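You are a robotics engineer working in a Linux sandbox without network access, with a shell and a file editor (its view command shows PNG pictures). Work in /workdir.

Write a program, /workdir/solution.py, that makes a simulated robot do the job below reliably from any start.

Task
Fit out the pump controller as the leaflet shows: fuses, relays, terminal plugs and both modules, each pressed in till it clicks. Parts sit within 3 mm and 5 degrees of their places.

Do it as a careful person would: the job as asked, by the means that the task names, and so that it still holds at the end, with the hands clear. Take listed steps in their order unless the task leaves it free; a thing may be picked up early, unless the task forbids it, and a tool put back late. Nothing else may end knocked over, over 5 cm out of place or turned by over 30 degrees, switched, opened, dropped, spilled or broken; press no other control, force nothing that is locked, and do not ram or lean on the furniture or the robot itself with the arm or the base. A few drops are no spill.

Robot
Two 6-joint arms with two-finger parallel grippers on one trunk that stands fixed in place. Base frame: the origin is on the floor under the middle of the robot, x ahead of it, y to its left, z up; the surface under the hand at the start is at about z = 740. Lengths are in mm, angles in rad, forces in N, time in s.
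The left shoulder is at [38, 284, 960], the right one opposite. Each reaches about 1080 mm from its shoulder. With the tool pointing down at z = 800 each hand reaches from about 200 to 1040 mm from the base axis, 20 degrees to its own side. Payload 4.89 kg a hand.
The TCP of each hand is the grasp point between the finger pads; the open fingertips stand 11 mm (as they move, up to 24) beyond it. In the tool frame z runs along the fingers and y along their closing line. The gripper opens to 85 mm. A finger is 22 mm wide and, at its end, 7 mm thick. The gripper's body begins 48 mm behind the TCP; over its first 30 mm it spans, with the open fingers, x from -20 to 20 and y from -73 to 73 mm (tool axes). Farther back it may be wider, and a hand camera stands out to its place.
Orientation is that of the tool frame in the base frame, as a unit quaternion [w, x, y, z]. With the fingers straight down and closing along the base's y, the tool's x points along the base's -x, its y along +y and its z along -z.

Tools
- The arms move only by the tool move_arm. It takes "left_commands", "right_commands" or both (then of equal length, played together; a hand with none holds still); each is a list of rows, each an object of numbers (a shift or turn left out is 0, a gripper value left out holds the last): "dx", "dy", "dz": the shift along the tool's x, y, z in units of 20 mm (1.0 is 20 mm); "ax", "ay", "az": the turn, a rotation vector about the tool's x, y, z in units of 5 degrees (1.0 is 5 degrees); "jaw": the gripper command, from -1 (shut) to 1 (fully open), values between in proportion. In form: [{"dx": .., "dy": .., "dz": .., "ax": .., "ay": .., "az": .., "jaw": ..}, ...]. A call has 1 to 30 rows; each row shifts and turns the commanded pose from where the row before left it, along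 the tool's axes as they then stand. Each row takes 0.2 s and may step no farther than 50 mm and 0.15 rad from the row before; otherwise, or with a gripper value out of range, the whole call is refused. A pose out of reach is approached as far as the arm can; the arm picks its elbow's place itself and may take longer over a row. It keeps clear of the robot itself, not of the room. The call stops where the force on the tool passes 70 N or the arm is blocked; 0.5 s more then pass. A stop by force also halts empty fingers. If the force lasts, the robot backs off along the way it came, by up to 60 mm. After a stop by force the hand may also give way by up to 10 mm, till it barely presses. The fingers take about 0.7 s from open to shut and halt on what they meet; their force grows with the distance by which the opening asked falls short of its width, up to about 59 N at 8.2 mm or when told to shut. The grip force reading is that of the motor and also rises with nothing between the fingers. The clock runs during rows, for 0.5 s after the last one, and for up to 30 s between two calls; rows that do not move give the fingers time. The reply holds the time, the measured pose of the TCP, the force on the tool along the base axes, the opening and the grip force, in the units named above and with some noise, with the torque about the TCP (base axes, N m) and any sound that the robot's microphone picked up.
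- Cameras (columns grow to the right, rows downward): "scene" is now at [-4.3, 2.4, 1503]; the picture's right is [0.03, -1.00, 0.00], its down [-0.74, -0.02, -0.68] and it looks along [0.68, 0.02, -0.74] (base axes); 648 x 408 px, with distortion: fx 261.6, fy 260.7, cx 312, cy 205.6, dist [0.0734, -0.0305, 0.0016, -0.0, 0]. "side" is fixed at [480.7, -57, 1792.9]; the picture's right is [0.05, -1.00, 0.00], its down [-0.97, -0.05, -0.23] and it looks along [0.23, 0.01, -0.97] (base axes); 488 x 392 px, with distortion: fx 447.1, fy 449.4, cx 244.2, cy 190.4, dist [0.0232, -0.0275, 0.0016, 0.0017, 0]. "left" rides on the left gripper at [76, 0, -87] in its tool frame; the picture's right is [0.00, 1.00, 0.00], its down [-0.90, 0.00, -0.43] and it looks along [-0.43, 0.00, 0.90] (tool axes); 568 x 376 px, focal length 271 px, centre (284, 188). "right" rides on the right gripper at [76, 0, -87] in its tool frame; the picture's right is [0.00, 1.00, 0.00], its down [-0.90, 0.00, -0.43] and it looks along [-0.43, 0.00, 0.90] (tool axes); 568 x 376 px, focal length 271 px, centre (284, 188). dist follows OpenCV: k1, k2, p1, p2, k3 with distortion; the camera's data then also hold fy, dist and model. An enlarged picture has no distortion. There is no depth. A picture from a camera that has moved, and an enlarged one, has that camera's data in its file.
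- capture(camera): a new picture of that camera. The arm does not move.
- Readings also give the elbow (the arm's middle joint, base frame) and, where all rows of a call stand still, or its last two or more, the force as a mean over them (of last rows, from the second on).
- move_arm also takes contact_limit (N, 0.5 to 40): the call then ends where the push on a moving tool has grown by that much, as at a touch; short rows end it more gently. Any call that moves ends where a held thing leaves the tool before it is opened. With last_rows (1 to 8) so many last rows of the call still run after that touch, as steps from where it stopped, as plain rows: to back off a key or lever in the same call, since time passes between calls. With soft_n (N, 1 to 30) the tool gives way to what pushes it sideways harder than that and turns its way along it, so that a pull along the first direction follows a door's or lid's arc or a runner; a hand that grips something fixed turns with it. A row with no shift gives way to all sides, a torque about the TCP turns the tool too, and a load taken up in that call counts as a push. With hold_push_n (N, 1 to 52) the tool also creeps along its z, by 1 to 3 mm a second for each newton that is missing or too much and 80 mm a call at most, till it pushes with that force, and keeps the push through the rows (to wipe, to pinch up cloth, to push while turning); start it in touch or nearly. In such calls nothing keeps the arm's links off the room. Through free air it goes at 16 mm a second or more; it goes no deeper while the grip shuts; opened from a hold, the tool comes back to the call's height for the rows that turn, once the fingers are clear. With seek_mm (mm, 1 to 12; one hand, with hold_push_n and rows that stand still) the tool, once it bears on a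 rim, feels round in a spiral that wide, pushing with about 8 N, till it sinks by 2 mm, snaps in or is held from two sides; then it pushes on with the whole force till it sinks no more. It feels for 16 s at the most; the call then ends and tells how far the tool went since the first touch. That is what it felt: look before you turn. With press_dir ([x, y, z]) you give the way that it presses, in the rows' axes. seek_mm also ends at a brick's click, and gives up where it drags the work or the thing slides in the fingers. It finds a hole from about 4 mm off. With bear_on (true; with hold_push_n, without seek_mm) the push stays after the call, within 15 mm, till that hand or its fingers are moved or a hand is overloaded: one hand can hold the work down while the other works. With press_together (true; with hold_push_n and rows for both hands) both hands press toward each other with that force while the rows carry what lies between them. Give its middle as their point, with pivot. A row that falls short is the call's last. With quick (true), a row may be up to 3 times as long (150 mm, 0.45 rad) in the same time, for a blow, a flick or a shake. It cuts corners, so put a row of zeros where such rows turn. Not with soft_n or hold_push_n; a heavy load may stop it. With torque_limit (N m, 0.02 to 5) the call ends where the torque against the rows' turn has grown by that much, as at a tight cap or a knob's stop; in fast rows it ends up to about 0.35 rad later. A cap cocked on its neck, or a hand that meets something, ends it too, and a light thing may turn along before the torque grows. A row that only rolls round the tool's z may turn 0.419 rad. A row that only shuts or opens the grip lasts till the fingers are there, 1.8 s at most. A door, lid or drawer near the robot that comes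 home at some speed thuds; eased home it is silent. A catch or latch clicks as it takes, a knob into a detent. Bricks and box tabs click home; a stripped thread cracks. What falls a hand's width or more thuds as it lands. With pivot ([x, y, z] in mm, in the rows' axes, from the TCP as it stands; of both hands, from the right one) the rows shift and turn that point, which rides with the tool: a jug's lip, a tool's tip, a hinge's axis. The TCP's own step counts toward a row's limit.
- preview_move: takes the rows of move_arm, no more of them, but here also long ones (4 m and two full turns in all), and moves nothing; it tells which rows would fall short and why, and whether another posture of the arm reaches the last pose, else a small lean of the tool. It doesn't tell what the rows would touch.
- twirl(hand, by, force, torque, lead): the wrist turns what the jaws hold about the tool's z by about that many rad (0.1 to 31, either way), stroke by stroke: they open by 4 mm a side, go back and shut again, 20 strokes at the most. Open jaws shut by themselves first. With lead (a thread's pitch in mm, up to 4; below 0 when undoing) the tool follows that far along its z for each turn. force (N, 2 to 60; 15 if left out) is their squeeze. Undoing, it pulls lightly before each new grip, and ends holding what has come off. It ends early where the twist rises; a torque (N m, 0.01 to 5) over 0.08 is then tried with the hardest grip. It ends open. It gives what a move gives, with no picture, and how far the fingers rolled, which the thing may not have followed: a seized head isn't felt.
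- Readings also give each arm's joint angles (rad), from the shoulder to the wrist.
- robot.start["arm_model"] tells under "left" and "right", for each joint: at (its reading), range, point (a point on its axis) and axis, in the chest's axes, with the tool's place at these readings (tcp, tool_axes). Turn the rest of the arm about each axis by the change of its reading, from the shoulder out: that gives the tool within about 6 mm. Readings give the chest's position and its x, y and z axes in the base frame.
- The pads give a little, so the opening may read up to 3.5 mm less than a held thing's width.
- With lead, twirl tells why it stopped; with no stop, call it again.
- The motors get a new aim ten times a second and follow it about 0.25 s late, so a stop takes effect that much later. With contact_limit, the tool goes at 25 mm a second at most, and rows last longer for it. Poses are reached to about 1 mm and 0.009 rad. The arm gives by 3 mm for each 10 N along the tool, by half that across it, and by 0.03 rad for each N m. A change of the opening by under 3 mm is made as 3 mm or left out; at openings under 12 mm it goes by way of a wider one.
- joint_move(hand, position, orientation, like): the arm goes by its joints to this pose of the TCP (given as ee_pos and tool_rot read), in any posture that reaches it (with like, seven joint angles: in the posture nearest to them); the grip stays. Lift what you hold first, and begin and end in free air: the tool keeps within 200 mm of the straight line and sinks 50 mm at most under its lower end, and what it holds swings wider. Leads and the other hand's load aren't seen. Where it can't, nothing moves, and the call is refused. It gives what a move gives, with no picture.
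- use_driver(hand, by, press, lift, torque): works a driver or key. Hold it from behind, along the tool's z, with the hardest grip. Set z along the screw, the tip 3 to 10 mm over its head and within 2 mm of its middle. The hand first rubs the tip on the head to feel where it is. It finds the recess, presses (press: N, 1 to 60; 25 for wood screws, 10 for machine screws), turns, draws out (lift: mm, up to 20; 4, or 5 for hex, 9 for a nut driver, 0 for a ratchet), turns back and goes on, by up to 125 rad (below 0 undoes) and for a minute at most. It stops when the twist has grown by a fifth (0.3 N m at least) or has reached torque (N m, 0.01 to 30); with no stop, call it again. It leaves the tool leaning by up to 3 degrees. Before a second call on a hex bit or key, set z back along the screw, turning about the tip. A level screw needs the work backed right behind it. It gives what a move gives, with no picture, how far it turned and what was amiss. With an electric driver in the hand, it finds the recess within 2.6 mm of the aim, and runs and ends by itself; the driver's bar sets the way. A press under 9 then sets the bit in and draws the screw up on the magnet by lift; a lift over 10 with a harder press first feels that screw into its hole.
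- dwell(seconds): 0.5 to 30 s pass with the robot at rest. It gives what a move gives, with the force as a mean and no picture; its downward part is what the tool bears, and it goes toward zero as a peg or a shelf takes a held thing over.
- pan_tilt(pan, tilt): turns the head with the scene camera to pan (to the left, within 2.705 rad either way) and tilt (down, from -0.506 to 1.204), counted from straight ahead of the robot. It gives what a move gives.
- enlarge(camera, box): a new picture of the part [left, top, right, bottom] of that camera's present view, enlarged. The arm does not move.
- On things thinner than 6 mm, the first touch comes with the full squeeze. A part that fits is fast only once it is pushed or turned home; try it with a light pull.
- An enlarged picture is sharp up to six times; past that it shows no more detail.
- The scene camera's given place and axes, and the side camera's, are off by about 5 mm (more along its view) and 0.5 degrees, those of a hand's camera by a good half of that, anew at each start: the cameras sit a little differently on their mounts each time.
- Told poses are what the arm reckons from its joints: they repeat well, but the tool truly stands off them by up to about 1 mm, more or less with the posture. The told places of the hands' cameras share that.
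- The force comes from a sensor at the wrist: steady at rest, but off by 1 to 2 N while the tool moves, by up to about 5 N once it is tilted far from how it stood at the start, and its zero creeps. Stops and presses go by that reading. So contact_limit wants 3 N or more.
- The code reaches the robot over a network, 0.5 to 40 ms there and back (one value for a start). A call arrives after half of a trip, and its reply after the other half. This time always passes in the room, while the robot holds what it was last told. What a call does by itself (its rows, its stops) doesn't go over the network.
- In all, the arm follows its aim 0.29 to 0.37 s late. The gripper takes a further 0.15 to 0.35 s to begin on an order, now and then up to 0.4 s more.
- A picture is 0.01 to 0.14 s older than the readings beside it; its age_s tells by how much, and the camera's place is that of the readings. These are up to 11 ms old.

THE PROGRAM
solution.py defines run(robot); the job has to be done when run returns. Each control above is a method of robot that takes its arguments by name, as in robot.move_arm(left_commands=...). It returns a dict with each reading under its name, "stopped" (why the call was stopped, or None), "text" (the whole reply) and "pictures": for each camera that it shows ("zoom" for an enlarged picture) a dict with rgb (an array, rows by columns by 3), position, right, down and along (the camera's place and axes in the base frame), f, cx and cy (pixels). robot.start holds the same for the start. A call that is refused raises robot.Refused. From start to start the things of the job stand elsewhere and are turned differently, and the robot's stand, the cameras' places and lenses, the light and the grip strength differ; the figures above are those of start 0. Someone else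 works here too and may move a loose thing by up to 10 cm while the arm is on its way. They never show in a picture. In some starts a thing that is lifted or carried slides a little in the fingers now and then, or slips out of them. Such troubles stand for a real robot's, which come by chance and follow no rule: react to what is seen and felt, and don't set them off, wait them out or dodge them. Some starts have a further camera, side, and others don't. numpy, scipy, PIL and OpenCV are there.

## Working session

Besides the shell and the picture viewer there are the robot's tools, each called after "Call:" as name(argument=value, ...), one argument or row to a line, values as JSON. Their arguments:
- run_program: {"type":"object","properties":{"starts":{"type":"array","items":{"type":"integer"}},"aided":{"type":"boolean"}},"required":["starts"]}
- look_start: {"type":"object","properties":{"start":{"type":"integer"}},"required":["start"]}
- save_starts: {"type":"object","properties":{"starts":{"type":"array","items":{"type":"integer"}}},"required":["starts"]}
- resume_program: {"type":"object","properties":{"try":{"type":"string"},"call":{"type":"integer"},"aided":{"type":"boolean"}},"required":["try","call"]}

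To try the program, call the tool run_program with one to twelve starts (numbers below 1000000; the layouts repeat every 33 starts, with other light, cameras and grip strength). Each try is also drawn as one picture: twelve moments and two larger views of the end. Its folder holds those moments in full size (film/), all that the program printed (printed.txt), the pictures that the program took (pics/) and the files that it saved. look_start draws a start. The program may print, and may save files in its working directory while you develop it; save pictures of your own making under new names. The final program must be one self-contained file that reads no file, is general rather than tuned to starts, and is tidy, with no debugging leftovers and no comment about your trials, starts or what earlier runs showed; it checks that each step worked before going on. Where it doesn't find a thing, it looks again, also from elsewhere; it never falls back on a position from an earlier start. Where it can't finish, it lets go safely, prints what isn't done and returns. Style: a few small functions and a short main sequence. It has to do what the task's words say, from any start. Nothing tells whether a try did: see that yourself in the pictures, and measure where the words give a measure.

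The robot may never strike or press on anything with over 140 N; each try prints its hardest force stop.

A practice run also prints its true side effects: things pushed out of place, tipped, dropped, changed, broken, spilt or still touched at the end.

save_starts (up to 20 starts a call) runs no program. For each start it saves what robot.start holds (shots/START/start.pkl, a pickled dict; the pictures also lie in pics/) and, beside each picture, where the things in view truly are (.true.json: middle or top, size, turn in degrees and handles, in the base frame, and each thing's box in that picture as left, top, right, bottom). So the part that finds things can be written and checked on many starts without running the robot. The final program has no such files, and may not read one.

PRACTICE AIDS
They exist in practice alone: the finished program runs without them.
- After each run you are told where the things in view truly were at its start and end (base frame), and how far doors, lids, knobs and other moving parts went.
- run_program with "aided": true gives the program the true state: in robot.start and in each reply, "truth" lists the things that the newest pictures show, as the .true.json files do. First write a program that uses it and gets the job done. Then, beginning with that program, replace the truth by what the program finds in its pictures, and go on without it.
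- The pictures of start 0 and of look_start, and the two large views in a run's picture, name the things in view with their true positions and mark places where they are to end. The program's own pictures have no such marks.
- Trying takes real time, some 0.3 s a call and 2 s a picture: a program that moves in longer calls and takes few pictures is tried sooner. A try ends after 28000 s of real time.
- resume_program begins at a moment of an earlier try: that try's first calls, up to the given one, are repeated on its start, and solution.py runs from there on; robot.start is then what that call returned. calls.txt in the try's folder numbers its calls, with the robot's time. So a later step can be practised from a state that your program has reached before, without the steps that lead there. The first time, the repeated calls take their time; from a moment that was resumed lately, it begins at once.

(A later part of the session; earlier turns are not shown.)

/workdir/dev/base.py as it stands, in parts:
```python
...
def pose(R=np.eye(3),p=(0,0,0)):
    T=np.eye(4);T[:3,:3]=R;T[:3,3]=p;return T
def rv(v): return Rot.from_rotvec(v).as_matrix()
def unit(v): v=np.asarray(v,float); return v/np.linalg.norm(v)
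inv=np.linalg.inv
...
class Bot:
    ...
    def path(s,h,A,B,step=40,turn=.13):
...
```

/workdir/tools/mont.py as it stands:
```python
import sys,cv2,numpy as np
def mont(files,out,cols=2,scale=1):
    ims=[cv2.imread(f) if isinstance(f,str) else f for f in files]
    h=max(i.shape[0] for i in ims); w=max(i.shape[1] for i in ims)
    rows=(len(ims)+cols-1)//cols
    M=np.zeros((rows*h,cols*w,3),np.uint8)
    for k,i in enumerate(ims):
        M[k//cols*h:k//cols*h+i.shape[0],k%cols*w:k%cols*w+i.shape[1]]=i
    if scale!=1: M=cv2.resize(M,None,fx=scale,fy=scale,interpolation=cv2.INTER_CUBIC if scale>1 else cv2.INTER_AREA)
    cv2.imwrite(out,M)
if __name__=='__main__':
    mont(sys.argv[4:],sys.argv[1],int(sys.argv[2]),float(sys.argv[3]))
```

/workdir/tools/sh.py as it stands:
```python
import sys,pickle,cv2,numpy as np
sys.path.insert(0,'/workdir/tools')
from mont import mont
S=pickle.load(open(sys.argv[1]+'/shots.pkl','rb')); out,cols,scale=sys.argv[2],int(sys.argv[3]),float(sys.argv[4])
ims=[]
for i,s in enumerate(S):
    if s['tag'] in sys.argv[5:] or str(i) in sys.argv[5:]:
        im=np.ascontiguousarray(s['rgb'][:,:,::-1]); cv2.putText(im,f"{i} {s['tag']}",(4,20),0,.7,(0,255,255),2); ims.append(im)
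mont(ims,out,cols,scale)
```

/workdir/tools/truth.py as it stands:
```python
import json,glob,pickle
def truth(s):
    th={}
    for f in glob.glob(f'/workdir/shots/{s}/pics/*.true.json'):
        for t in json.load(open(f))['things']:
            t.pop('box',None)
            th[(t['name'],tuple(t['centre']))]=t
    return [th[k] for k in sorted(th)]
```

View /tmp/m.png

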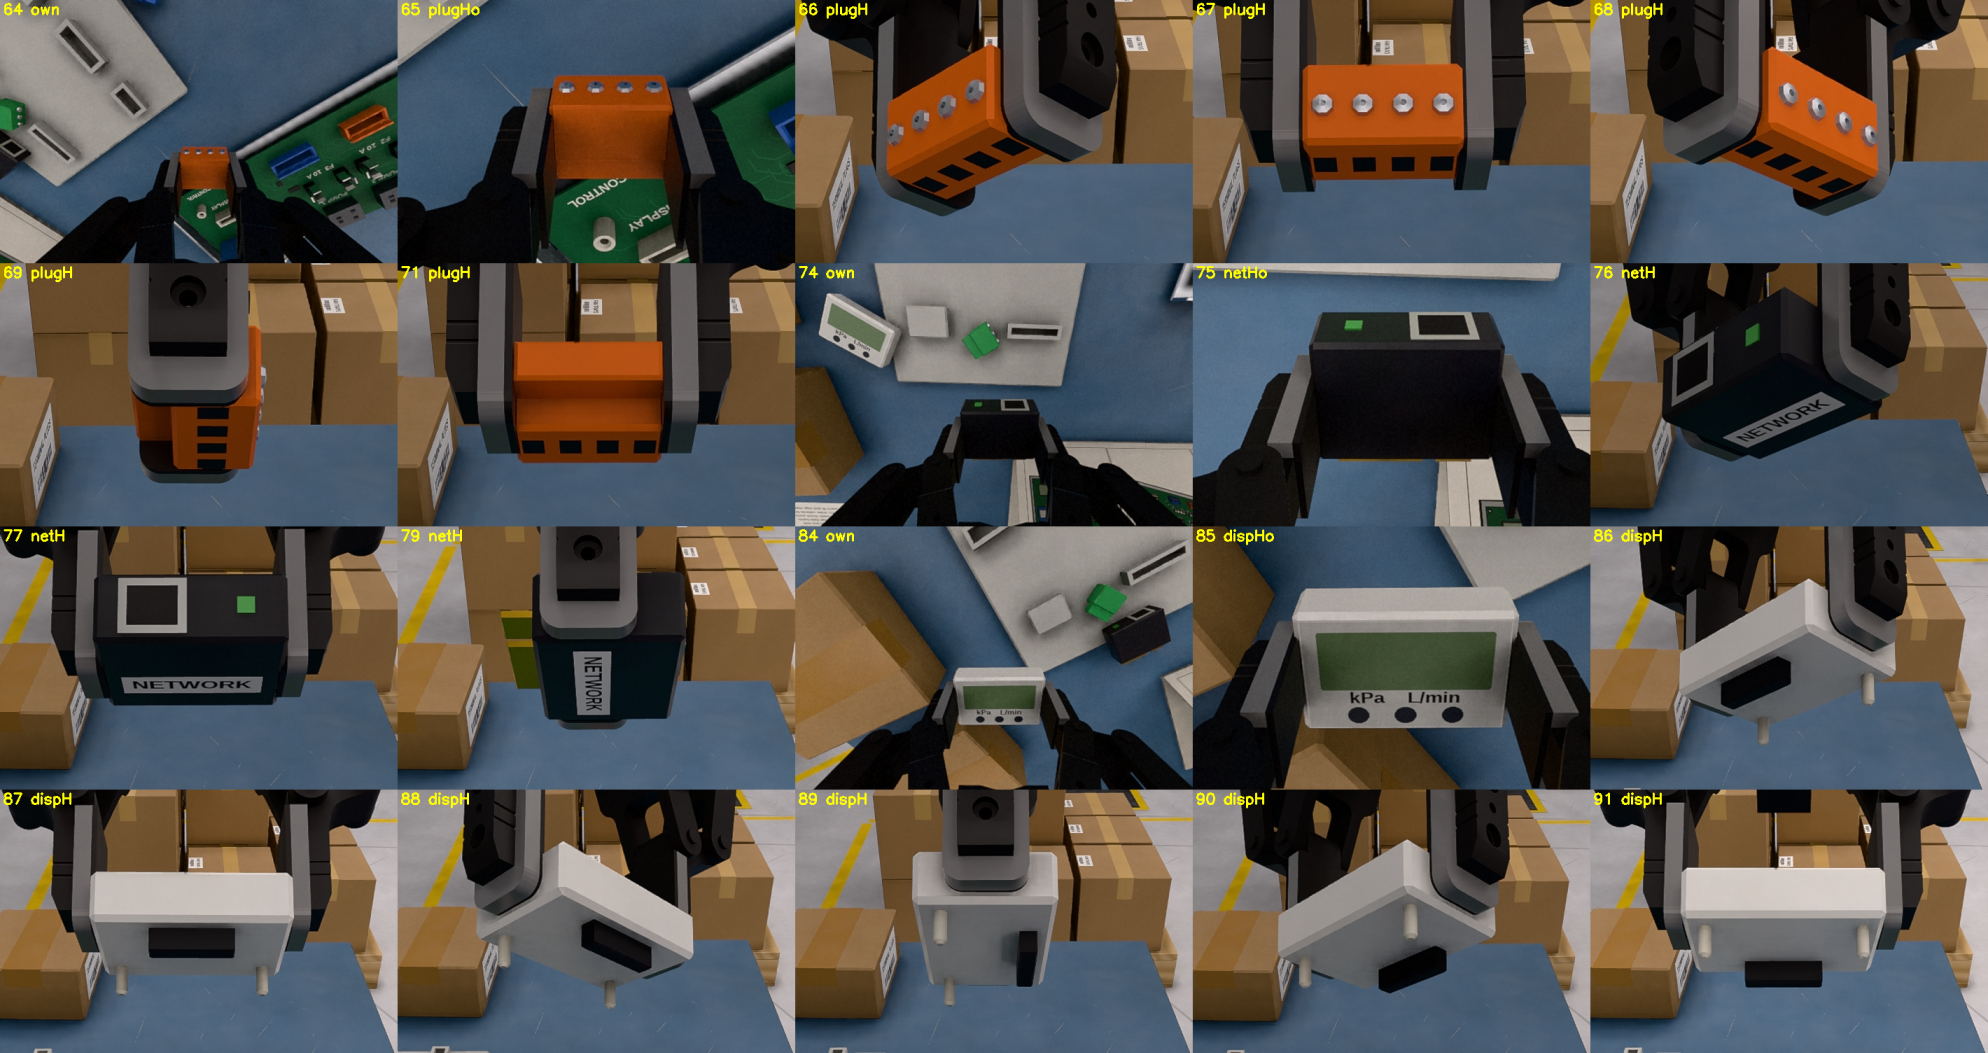

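```bash
cd /workdir
cat > /tmp/a.py <<'E'
import sys; sys.path.insert(0,'tools')
from truth import *
import numpy as np, cv2
np.set_printoptions(linewidth=200,suppress=True)
for s in range(0,33,2):
    d=pickle.load(open(f'shots/{s}/start.pkl','rb')); T=truth(s); out=[]
    for cam in('left','right','scene'):
        p=d['pictures'][cam]; R=np.array([p['right'],p['down'],p['along']])
        def col(P):
            c=(P-p['position'])@R.T; uv=(c[:,:2]/c[:,2:]*p['f']+[p['cx'],p['cy']]).round().astype(int); h,w=p['rgb'].shape[:2]
            ok=(uv>=0).all(1)&(uv<[w,h]).all(1); v=p['rgb'][uv[ok,1],uv[ok,0]]; v=v[v.max(1)>45]
            return np.median(v,0).astype(int) if len(v)>30 else None
        g=np.random.rand(2000,3)*[500,900,0]+[450,-400,740]
        B=[np.array(t['centre'])+np.random.uniform(-1,1,(300,3))*[55,55,0] for t in T if t['name']=='parts board']
        out.append(f"{col(g)} {col(np.vstack(B)) if B else None} mean {p['rgb'].mean():.0f}")
    print(s,' | '.join(out))
for s in range(33):
    print(s,[(t['centre'][:2],t['yaw']) for t in truth(s) if t['name']=='stock carton'][:1],end=' ')
S=pickle.load(open('runs/005_start0/shots.pkl','rb'))
print([t for s in S for t in (s['truth'] or []) if t['name']=='leaflet'][:1], set(t['name'] for s in S for t in (s['truth'] or [])))
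E
python3 /tmp/a.py
```

```text
0 [ 62  83 105] [141 130 124] mean 80 | [56 76 96] [119 112 106] mean 74 | [ 58  83 106] [136 126 120] mean 103
2 [ 92 120 158] [200 193 199] mean 121 | [ 71  98 134] [160 163 172] mean 97 | [ 73  99 131] [166 160 164] mean 116
4 [ 81 102 121] [184 176 162] mean 95 | [ 76  95 112] [178 166 153] mean 87 | [57 75 90] [150 139 127] mean 90
6 [ 66  95 129] [145 154 163] mean 88 | [ 86 115 150] [197 193 193] mean 119 | [ 72 100 132] [173 171 173] mean 118
8 [ 86 108 130] [184 177 171] mean 112 | [ 92 112 133] [190 177 167] mean 103 | [59 77 95] [136 126 122] mean 93
10 [ 80 100 125] [183 173 170] mean 107 | [ 67  88 116] [171 167 170] mean 87 | [ 60  87 117] [161 162 164] mean 104
12 [ 63  88 116] [154 151 152] mean 86 | [ 65  90 118] [167 162 162] mean 87 | [ 48  81 113] [144 152 157] mean 94
14 [ 68  94 128] [154 153 161] mean 93 | [ 69  99 135] [147 155 163] mean 93 | [ 63  93 125] [153 155 160] mean 110
16 [ 84 108 133] [173 166 162] mean 106 | [ 73  97 126] [164 160 162] mean 92 | [ 66  92 119] [162 157 156] mean 109
18 [110 128 151] [209 192 179] mean 118 | [107 131 153] [234 222 206] mean 123 | [104 130 154] [223 208 194] mean 151
20 [ 83 106 134] [176 171 170] mean 103 | [ 79 103 132] [186 180 179] mean 100 | [ 69  92 118] [172 162 159] mean 110
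22 [ 77 104 131] [183 180 178] mean 94 | [ 63  83 108] [149 147 148] mean 77 | [ 67  93 119] [162 158 156] mean 108
24 [ 68  94 127] [145 148 155] mean 94 | [ 66  91 106] [163 158 142] mean 90 | [ 73 103 134] [178 173 173] mean 117
26 [ 98 125 158] [208 206 209] mean 121 | [ 86 111 147] [187 184 191] mean 106 | [ 82 108 138] [188 179 177] mean 129
28 [ 76 106 141] [190 191 195] mean 106 | [ 58  84 117] [147 149 158] mean 88 | [ 54  79 112] [145 141 148] mean 101
30 [ 68  97 128] [164 171 174] mean 93 | [ 66  90 113] [164 160 155] mean 84 | [ 56  80 102] [153 149 144] mean 95
32 [101 130 165] [222 214 213] mean 127 | [ 82 110 144] [191 192 196] mean 106 | [ 72  94 119] [177 166 161] mean 108
0 [] 1 [([780.0, 580.0], -87.0)] 2 [] 3 [([780.0, -380.0], -92.0)] 4 [([780.0, -530.0], -92.0)] 5 [([780.0, 630.0], -87.0)] 6 [] 7 [([780.0, 530.0], -87.0)] 8 [([780.0, 480.0], -87.0)] 9 [([780.0, -530.0], -92.0)] 10 [([780.0, -530.0], -92.0)] 11 [] 12 [([780.0, -430.0], -92.0)] 13 [([830.0, -530.0], -92.0)] 14 [([780.0, 630.0], -87.0)] 15 [([830.0, 530.0], -87.0)] 16 [([780.0, 480.0], -87.0)] 17 [([780.0, -430.0], -92.0)] 18 [([780.0, -530.0], -92.0)] 19 [([780.0, -480.0], -92.0)] 20 [([780.0, 580.0], -87.0)] 21 [([712.0, 620.0], -83.0)] 22 [([780.0, -380.0], -92.0)] 23 [([830.0, -480.0], -92.0)] 24 [([780.0, -480.0], -92.0)] 25 [] 26 [([780.0, 580.0], -87.0)] 27 [([780.0, 530.0], -87.0)] 28 [([780.0, -430.0], -92.0)] 29 [([780.0, -430.0], -92.0)] 30 [([780.0, -530.0], -92.0)] 31 [([780.0, 480.0], -87.0)] 32 [([780.0, 630.0], -87.0)] [{'name': 'leaflet', 'centre': [1063.0, -30.0, 873.0], 'size': [420.0, 193.0, 265.0], 'yaw': -89.0, 'tilt': 0, 'foot_top_z': [740.0, 1005.0]}] {'network module', 'pump controller', 'pump fuse', 'parts board', 'leaflet', 'pump relay', 'terminal plug', 'display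 module', 'stock carton'}
```

```bash
cd /workdir; cat > dev/ba.py <<'E'
import sys,pickle,cv2,numpy as np
sys.path.insert(0,'dev')
from base import *
from scipy.optimize import least_squares
np.set_printoptions(linewidth=200,suppress=True,precision=2)
S=pickle.load(open('runs/006_start0/shots.pkl','rb'))[:49]+pickle.load(open('runs/005_start0/shots.pkl','rb'))[60:]
def camT(s): 
    R=np.array([s['right'],s['down'],s['along']]).T; u,_,v=np.linalg.svd(R); return pose(u@v,s['position'])
print(inv(S[0]['T'])@camT(S[0]))
sift=cv2.SIFT_create(contrastThreshold=0.02,enable_precise_upscale=True)
K=[]
for s in S:
    k,d=sift.detectAndCompute(cv2.cvtColor(s['rgb'],cv2.COLOR_RGB2GRAY),None)
    uv=np.array([p.pt for p in k]); r=np.c_[(uv+.5-[s['cx'],s['cy']])/s['f'],np.ones(len(uv))]
    T=camT(s); w=r@T[:3,:3].T; g=T[:3,3]+w*((755-T[2,3])/w[:,2:]); K.append((r,d,g))
grp=[];keys=[]
for s in S:
    for i,k in enumerate(keys):
        if np.linalg.norm(k-s['position'])<2: grp.append(i);break
    else: keys.append(s['position']);grp.append(len(keys)-1)
M=[]
bf=cv2.BFMatcher()
for i in range(len(S)):
    for j in range(i):
        if grp[i]==grp[j]: continue
        for a,b in bf.knnMatch(K[i][1],K[j][1],k=2):
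            if a.distance<.7*b.distance and np.linalg.norm(K[i][2][a.queryIdx]-K[j][2][a.trainIdx])<20: M.append((i,j,*K[i][0][a.queryIdx],*K[j][0][a.trainIdx]))
M=np.array(M); I,J=M[:,0].astype(int),M[:,1].astype(int); print(len(M))
T0=np.array([camT(s) for s in S]); H=np.array([s['hand']=='right' for s in S]).astype(int); grp=np.array(grp);F=np.array([s['f'] for s in S])
def cams(x):
    E=np.array([pose(rv(x[k*6:k*6+3]/57.3),x[k*6+3:k*6+6]) for k in(0,1)]); T=T0@E[H]; T[:,:3,3]+=x[14:].reshape(-1,3)[grp]; return T
def res(x,pts=False):
    T=cams(x); o=np.append(x[12:14],0); a=np.einsum('nij,nj->ni',T[I,:3,:3],M[:,2:5]+o/F[I,None]); b=np.einsum('nij,nj->ni',T[J,:3,:3],M[:,5:8]+o/F[J,None]); n=np.cross(a,b); nn=np.linalg.norm(n,axis=1); d=T[J,:3,3]-T[I,:3,3]
    if pts: return T[I,:3,3]+a*((np.cross(d,b)*n).sum(1)/nn**2)[:,None]
    return np.r_[(d*n).sum(1)/nn,x[14:]*.15,x[:12]*.01]
x=np.zeros(14+3*len(keys))
for fs in(2,.5,.15): x=least_squares(res,x,loss='cauchy',f_scale=fs).x
r=res(x)[:len(M)]; print(x[:6],x[6:12],x[12:14],np.median(abs(r))); print(x[14:].reshape(-1,3).T)
P=res(x,True)[abs(r)<.1]; print(np.histogram(P[:,2],np.arange(745,766,1.)))
pickle.dump((x[:14],cams(x)),open('dev/ba.pkl','wb'))
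E
python3 dev/ba.py
```

```text
Still running in the background as job /tmp/bash_jobs.1000/a8bf3349073e (pid 1573).
```

```bash
cd /workdir; kill -- -$(cat /tmp/bash_jobs.1000/a8bf3349073e/pid); cat /tmp/bash_jobs.1000/a8bf3349073e/stdout; python3 - <<'E'
s=open('dev/ba.py').read()
s=s.replace("for fs in(2,.5,.15): x=least_squares(res,x,loss='cauchy',f_scale=fs).x","""for fs in(4,3,2,2,1,1,.5,.5,.3,.3,.2,.15,.15,.1,.1):
    r=res(x); Jc=np.array([(res(x+e*1e-3)-r)/1e-3 for e in np.eye(len(x))]).T; w=1/(1+(r/fs)**2); w[len(M):]=1
    x-=np.linalg.solve(Jc.T@(Jc*w[:,None])+1e-3*np.eye(len(x)),Jc.T@(w*r))""").replace("M=np.array(M);","M=np.array(M); M=M[np.random.permutation(len(M))[:8000]];").replace("x[14:]*.15","x[14:]*.5")
open('dev/ba.py','w').write(s)
E
time OMP_NUM_THREADS=1 timeout 500 python3 dev/ba.py
```

```text
[[ -0.    -0.9   -0.43  76.68]
 [  1.    -0.     0.     0.06]
 [ -0.    -0.43   0.9  -87.39]
 [  0.     0.     0.     1.  ]]
8000
[-0.08  0.12  0.06  1.79 -0.26  3.23] [ 0.1  -0.19 -0.02 -3.   -0.23 -2.28] [-0.03 -0.03] 0.13012593697827443
[[-0.08  0.08  0.17  0.18  0.08 -0.04 -0.15  0.04  0.15  0.2  -0.23  0.04 -0.18  0.06 -0.25  0.14 -0.21 -0.07  0.04 -0.08 -0.04  0.16]
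 [-0.19 -0.16 -0.23 -0.16 -0.04 -0.38 -0.37 -0.29 -0.32  0.17  0.1   0.13  0.24  0.25  0.24  0.06  0.    0.28  0.37 -0.08  0.2   0.19]
 [-0.08  0.02 -0.02 -0.04 -0.09  0.09 -0.11  0.03  0.13 -0.02 -0.12  0.13  0.16  0.29  0.21  0.11 -0.03 -0.16 -0.1  -0.13 -0.2  -0.08]]
(array([   1,    7,    5,   12,   12,    9,   10,    7,    9,   47, 1291, 1154,   54,   24,   15,   18,    6,   12,   15,   27]), array([745., 746., 747., 748., 749., 750., 751., 752., 753., 754., 755., 756., 757., 758., 759., 760., 761., 762., 763., 764., 765.]))
real	0m9.675s
user	0m12.830s
sys	0m0.785s
```

```bash
cd /workdir; cat > dev/cal.py <<'E'
import sys,pickle,cv2,numpy as np
sys.path.insert(0,'/workdir/dev'); sys.path.insert(0,'/workdir/tools')
from base import pose,rv,inv,unit
from mont import mont
np.set_printoptions(linewidth=200,suppress=True,precision=2)
A=pickle.load(open('/workdir/runs/005_start0/shots.pkl','rb')); B=pickle.load(open('/workdir/runs/006_start0/shots.pkl','rb'))
x,Ts=pickle.load(open('/workdir/dev/ba.pkl','rb'))
E={h:pose(rv(x[k*6:k*6+3]/57.3),x[k*6+3:k*6+6]) for k,h in enumerate(('left','right'))}
def camT(s): 
    R=np.array([s['right'],s['down'],s['along']]).T; u,_,v=np.linalg.svd(R); return pose(u@v,s['position'])
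for s in A+B: s['C']=camT(s)@E[s['hand']]
for s,T in zip(B[:49]+A[60:],Ts): s['C']=T
def ray(s,u,v): return s['C'][:3,3],unit(s['C'][:3,:3]@[(u-s['cx'])/s['f'],(v-s['cy'])/s['f'],1])
def tri(obs,frame=lambda s:np.eye(4)):
    M=np.zeros((3,3));b=np.zeros(3);L=[]
    for s,u,v in obs:
        o,d=ray(s,u,v); F=inv(frame(s)); o=F[:3,:3]@o+F[:3,3]; d=F[:3,:3]@d; P=np.eye(3)-np.outer(d,d); M+=P;b+=P@o;L.append((o,P))
    p=np.linalg.solve(M,b); return p,round(max(np.linalg.norm(P@(p-o)) for o,P in L),2)
def ortho(s,F,xr,yr,k):
    X,Y=np.meshgrid(np.arange(xr[0],xr[1],1/k)+.5/k,np.arange(yr[1],yr[0],-1/k)-.5/k); M=inv(s['C'])@F
    c=X[...,None]*M[:3,0]+Y[...,None]*M[:3,1]+M[:3,3]; uv=(c[...,:2]/c[...,2:]*s['f']+[s['cx']-.5,s['cy']-.5]).astype(np.float32)
    return cv2.remap(s['rgb'][:,:,::-1],uv,None,cv2.INTER_LINEAR)
def grid(im,xr,yr,k,st=10):
    o=im.copy()
    for x in range(int(np.ceil(xr[0]/st)*st),int(xr[1]),st): u=int((x-xr[0])*k); cv2.line(o,(u,0),(u,9999),(255,255,0),1)
    for y in range(int(np.ceil(yr[0]/st)*st),int(yr[1]),st): v=int((yr[1]-y)*k); cv2.line(o,(0,v),(9999,v),(255,255,0),1)
    im=cv2.addWeighted(im,.7,o,.3,0)
    for x in range(int(np.ceil(xr[0]/st)*st),int(xr[1]),st): cv2.putText(im,str(x),(int((x-xr[0])*k)-10,11),0,.38,(0,255,255),1)
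    for y in range(int(np.ceil(yr[0]/st)*st),int(yr[1]),st): cv2.putText(im,str(y),(0,int((yr[1]-y)*k)+4),0,.38,(0,255,255),1)
    return im
E
cat > /tmp/a.py <<'E'
import sys; sys.path.insert(0,'dev')
from cal import *
ids=[10,11,12,16,17,20,21,22,26,27,30,31,32,36,37,40,41,42,46,47]
def m(ids,S,cols,k):
    def f(x,y):
        x/=k;y/=k; return S[ids[int(y//376)*cols+int(x//568)]],x%568,y%376
    return f
f=m(ids,B,5,.7); C=pose(p=(653,-34,740))
def t(name,*pts,fr=lambda s:C): print(name,*tri([f(*p) for p in pts],fr))
t('rs -x+y',(83,33),(356,314),(326,666)); t('rs +x+y',(293,33),(325,486),(165,666)); t('rs +x-y',(289,209),(182,486),(165,666) ) if 0 else None
t('rs a',(83,33),(356,314),(317,771)); t('rs b',(293,33),(325,486),(166,771)); t('rs c',(289,209),(182,486),(165,666)); t('rs d',(95,209),(199,314),(326,666))
t('hole1',(141,86),(302,361),(279,743)); t('hole2',(144,161),(237,361),(282,698)); t('hole3',(237,102),(277,443),(206,732)); t('hole4',(237,146),(240,443),(207,707))
t('hs -x-y',(898,183),(960,297),(1177,649)); t('hs +x-y',(1052,183),(986,467),(964,649)); t('hs wall +x top',(1054,143),(1056,476),(966,746))
t('ns -x+y',(1299,89),(1506,324),(1490,738)); t('ns -x-y',(1308,166),(1423,324),(1496,693)); t('ns key',(1406,128),(1456,425),(1416,716)); t('ns slot-',(1325,128),(1466,346),(1479,716)); t('ns slot+',(1571,128),(1287,716),(1415,1008))
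t('ds -x+y',(1762,89),(1903,385),(1856,773)); t('ds +x-y',(1908,136),(1851,510),(1715,726)); t('post1',(1729,207),(1747,350),(1890,630)); t('post2',(1931,207),(1672,630),(1802,798))
t('clip L +y flare outer',(488,105),(702,316),(588,778)); t('clip L +y flare inner',(528,105),(701,355),(549,778)); t('clip L -y flare inner',(532,175),(620,355),(548,706)); t('clip R +y inner',(644,105),(700,470),(455,778)); t('stop L',(472,120),(682,292),(531,760))
f=m([64,65,66,67,68,69,71,74,75,76,77,79,84,85,86,87,88,89,90,91],B,5,.7); fr=lambda s:s['Ts']['right']
t('peg1 tip',(122,993),(506,964),(1763,742),fr=fr); t('peg2 tip',(262,993),(610,1005),(1868,702),fr=fr); t('corner top',(1808,579),(291,872),fr=fr); t('conn',(149,957),(584,947),fr=fr);t('conn',(235,957),(640,972),fr=fr)
xr,yr,k=(-170,170),(-95,95),5.5
ims=np.array([ortho(s,pose(p=(653,-34,756)),xr,yr,k) for s in B[:49]+A[60:] if s['tag'].startswith('ctrl')]).astype(float); ims[ims.sum(-1)==0]=np.nan
im=grid(np.nan_to_num(np.nanmedian(ims,0)*1.25).clip(0,255).astype(np.uint8),xr,yr,k)
r=(-100,100);k=3.1
def brd(tag,F):
    ims=np.array([ortho(s,F,r,r,k) for s in A if s['tag']==tag]).astype(float); ims[ims.sum(-1)==0]=np.nan
    return grid(np.nan_to_num(np.nanmean(ims,0)*1.25).clip(0,255).astype(np.uint8),r,r,k)
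b=np.hstack([brd('boardL',pose(rv([0,0,np.radians(-99)]),(709,310,762))),brd('boardR',pose(rv([0,0,np.radians(-90)]),(800,-285,759))),brd('boardL',pose(rv([0,0,np.radians(-99)]),(709,310,759)))])
mont([im,b],'/tmp/m.png',1); M=cv2.imread('/tmp/m.png'); cv2.imwrite('/tmp/m.png',M[:im.shape[0]+b.shape[0]])
E
python3 /tmp/a.py 2>&1 | grep -v -i warn
```

```text
(no output)
```

View /tmp/m.png

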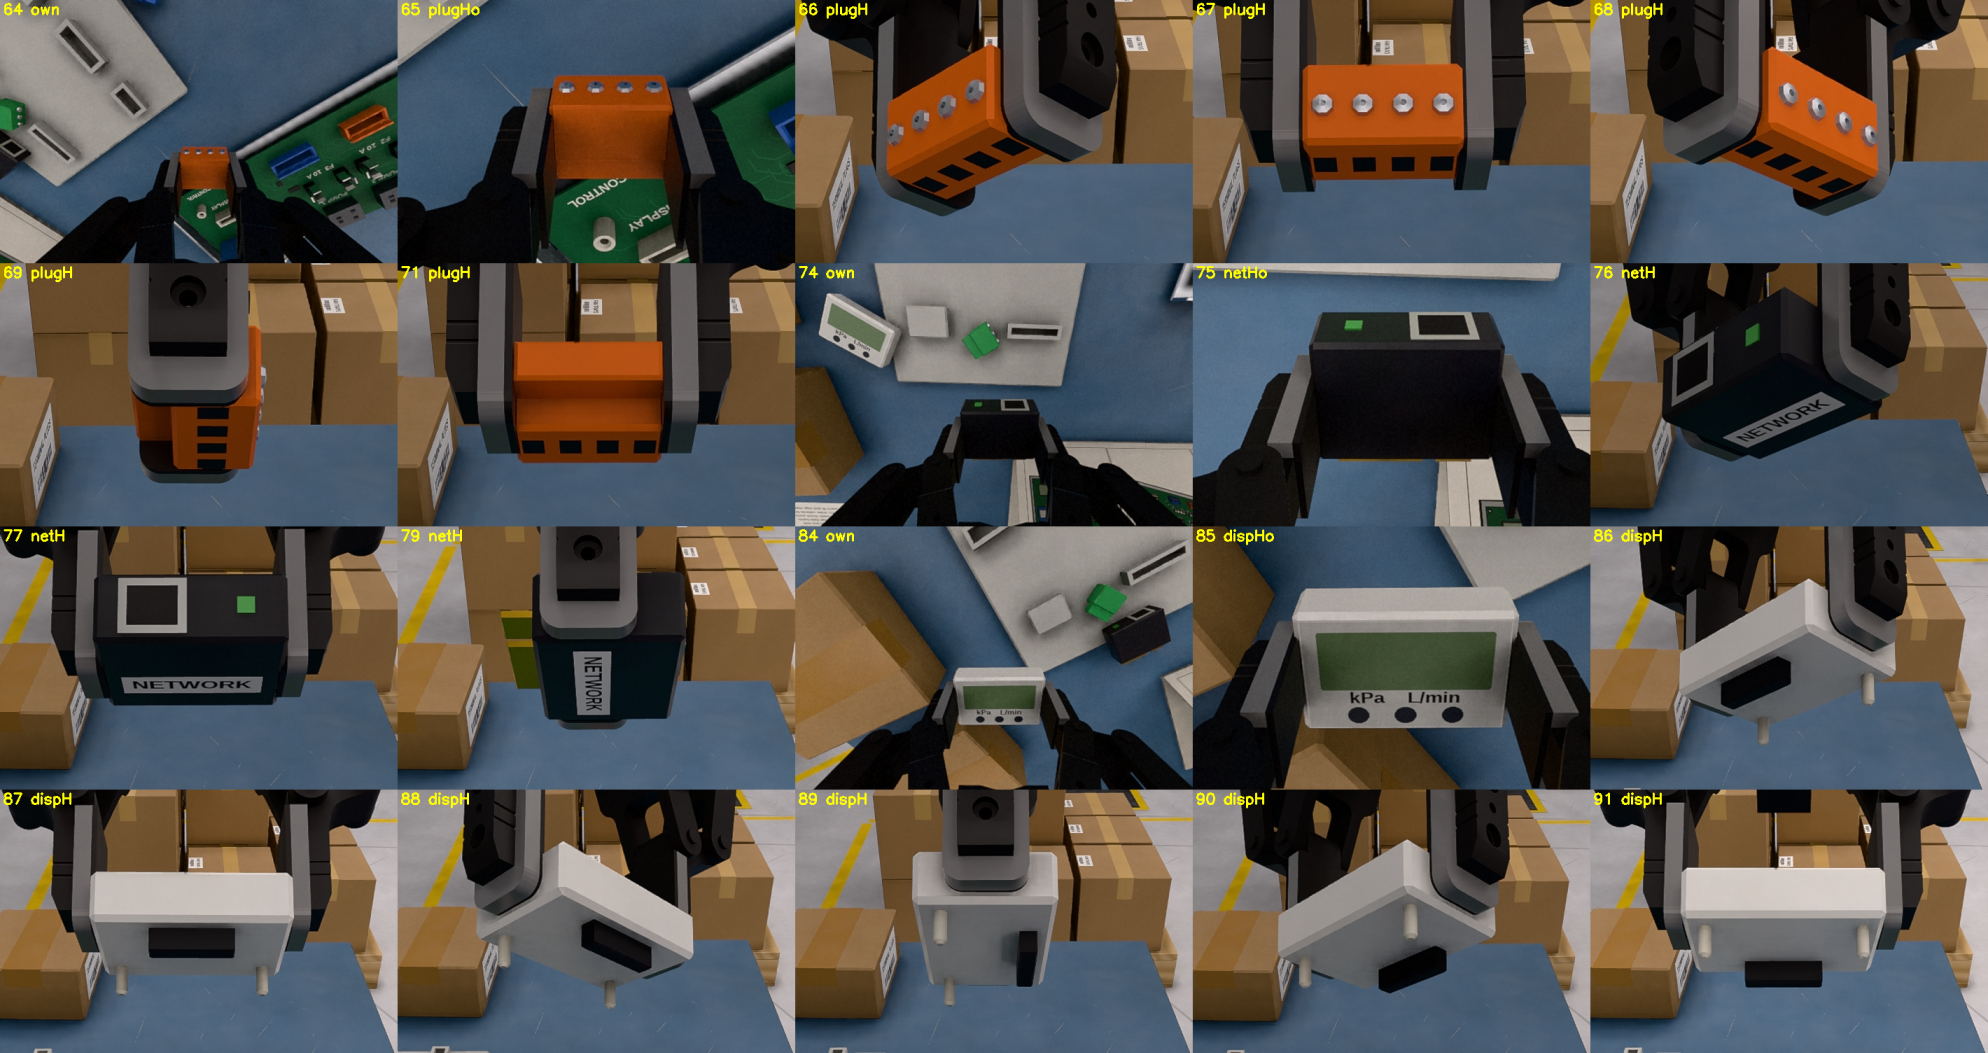

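```bash
cd /workdir; python3 -u /tmp/a.py 2>&1 | tail -40; echo rc ${PIPESTATUS[0]}
```

```text
rs -x+y [-81.83  58.5    6.96] 11.09
rs +x+y [-44.45  58.68   6.21] 10.98
rs a [-81.49  61.69  27.66] 0.07
rs b [-47.63  61.69  27.71] 0.06
rs c [-47.68  33.76  27.7 ] 0.12
rs d [-81.59  33.74  27.71] 0.08
hole1 [-72.65  53.69  27.55] 0.3
hole2 [-72.73  41.76  27.55] 0.23
hole3 [-56.58  51.19  27.29] 0.08
hole4 [-56.68  44.19  27.58] 0.11
hs -x-y [-77.32 -60.51  25.29] 0.13
hs +x-y [-42.76 -60.73  25.32] 0.2
hs wall +x top [-42.87 -46.52  29.46] 0.28
ns -x+y [33.17 53.37 26.54] 0.07
ns -x-y [33.16 40.68 26.52] 1.19
ns key [50.   47.34 26.75] 0.19
ns slot- [36.53 47.27 26.76] 0.32
ns slot+ [70.45 40.25 48.61] 17.1
ds -x+y [ 84.76 -18.59  26.79] 0.87
ds +x-y [114.65 -29.93  27.29] 0.37
post1 [ 77.77 -48.47  25.92] 0.14
post2 [121.68 -48.57  26.28] 0.07
clip L +y flare outer [-72.6    3.75  27.97] 18.9
clip L +y flare inner [-65.08   3.55  27.76] 19.0
clip L -y flare inner [-65.12 -11.34  27.83] 19.0
clip R +y inner [-44.    3.2  28.2] 16.13
stop L [-71.33   0.14  28.38] 28.58
peg1 tip [-12.11  22.12  30.88] 0.33
peg2 tip [-13.05 -21.7   30.9 ] 0.13
corner top [ 17.62 -27.52   8.3 ] 0.28
conn [10.12 12.19 29.54] 0.04
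conn [  8.94 -12.14  29.03] 0.04
rc 137
```

```bash
cd /workdir; python3 - <<'E'
L=open('/tmp/a.py').read().split('\n')
L=[l for l in L if not l.startswith("t('") and not l.startswith('f=m([64')]
s='\n'.join(L)
s=s.replace("xr,yr,k=(-170","t('L+y outer',(488,105),(702,316),(742,778)); t('L +y inner',(528,105),(701,355),(703,778)); t('L -y inner',(532,175),(620,355),(707,706)); t('R +y inner',(644,105),(700,467),(588,778)); t('stop L',(472,120),(682,292),(763,760))\nxr,yr,k=(-170")
s=s.replace("for s in B[:49]+A[60:] if s['tag'].startswith('ctrl')]).astype(float); ims[ims.sum(-1)==0]=np.nan","for s in B[:49]+A[60:] if s['tag'].startswith('ctrlR')])").replace("np.nan_to_num(np.nanmedian(ims,0)*1.25)","(ims.sum(0)/np.maximum(1,(ims.max(-1,keepdims=True)>0).sum(0))*1.3)")
open('/tmp/a.py','w').write(s)
E
python3 -u /tmp/a.py 2>&1 | grep -v -i warn
```

```text
L+y outer [-83.08   3.39  32.39] 0.29
L +y inner [-75.74   3.36  32.11] 0.22
L -y inner [-75.69 -11.22  32.16] 0.41
R +y inner [-53.86   3.4   32.06] 0.35
stop L [-86.77  -0.06  31.46] 0.21
```

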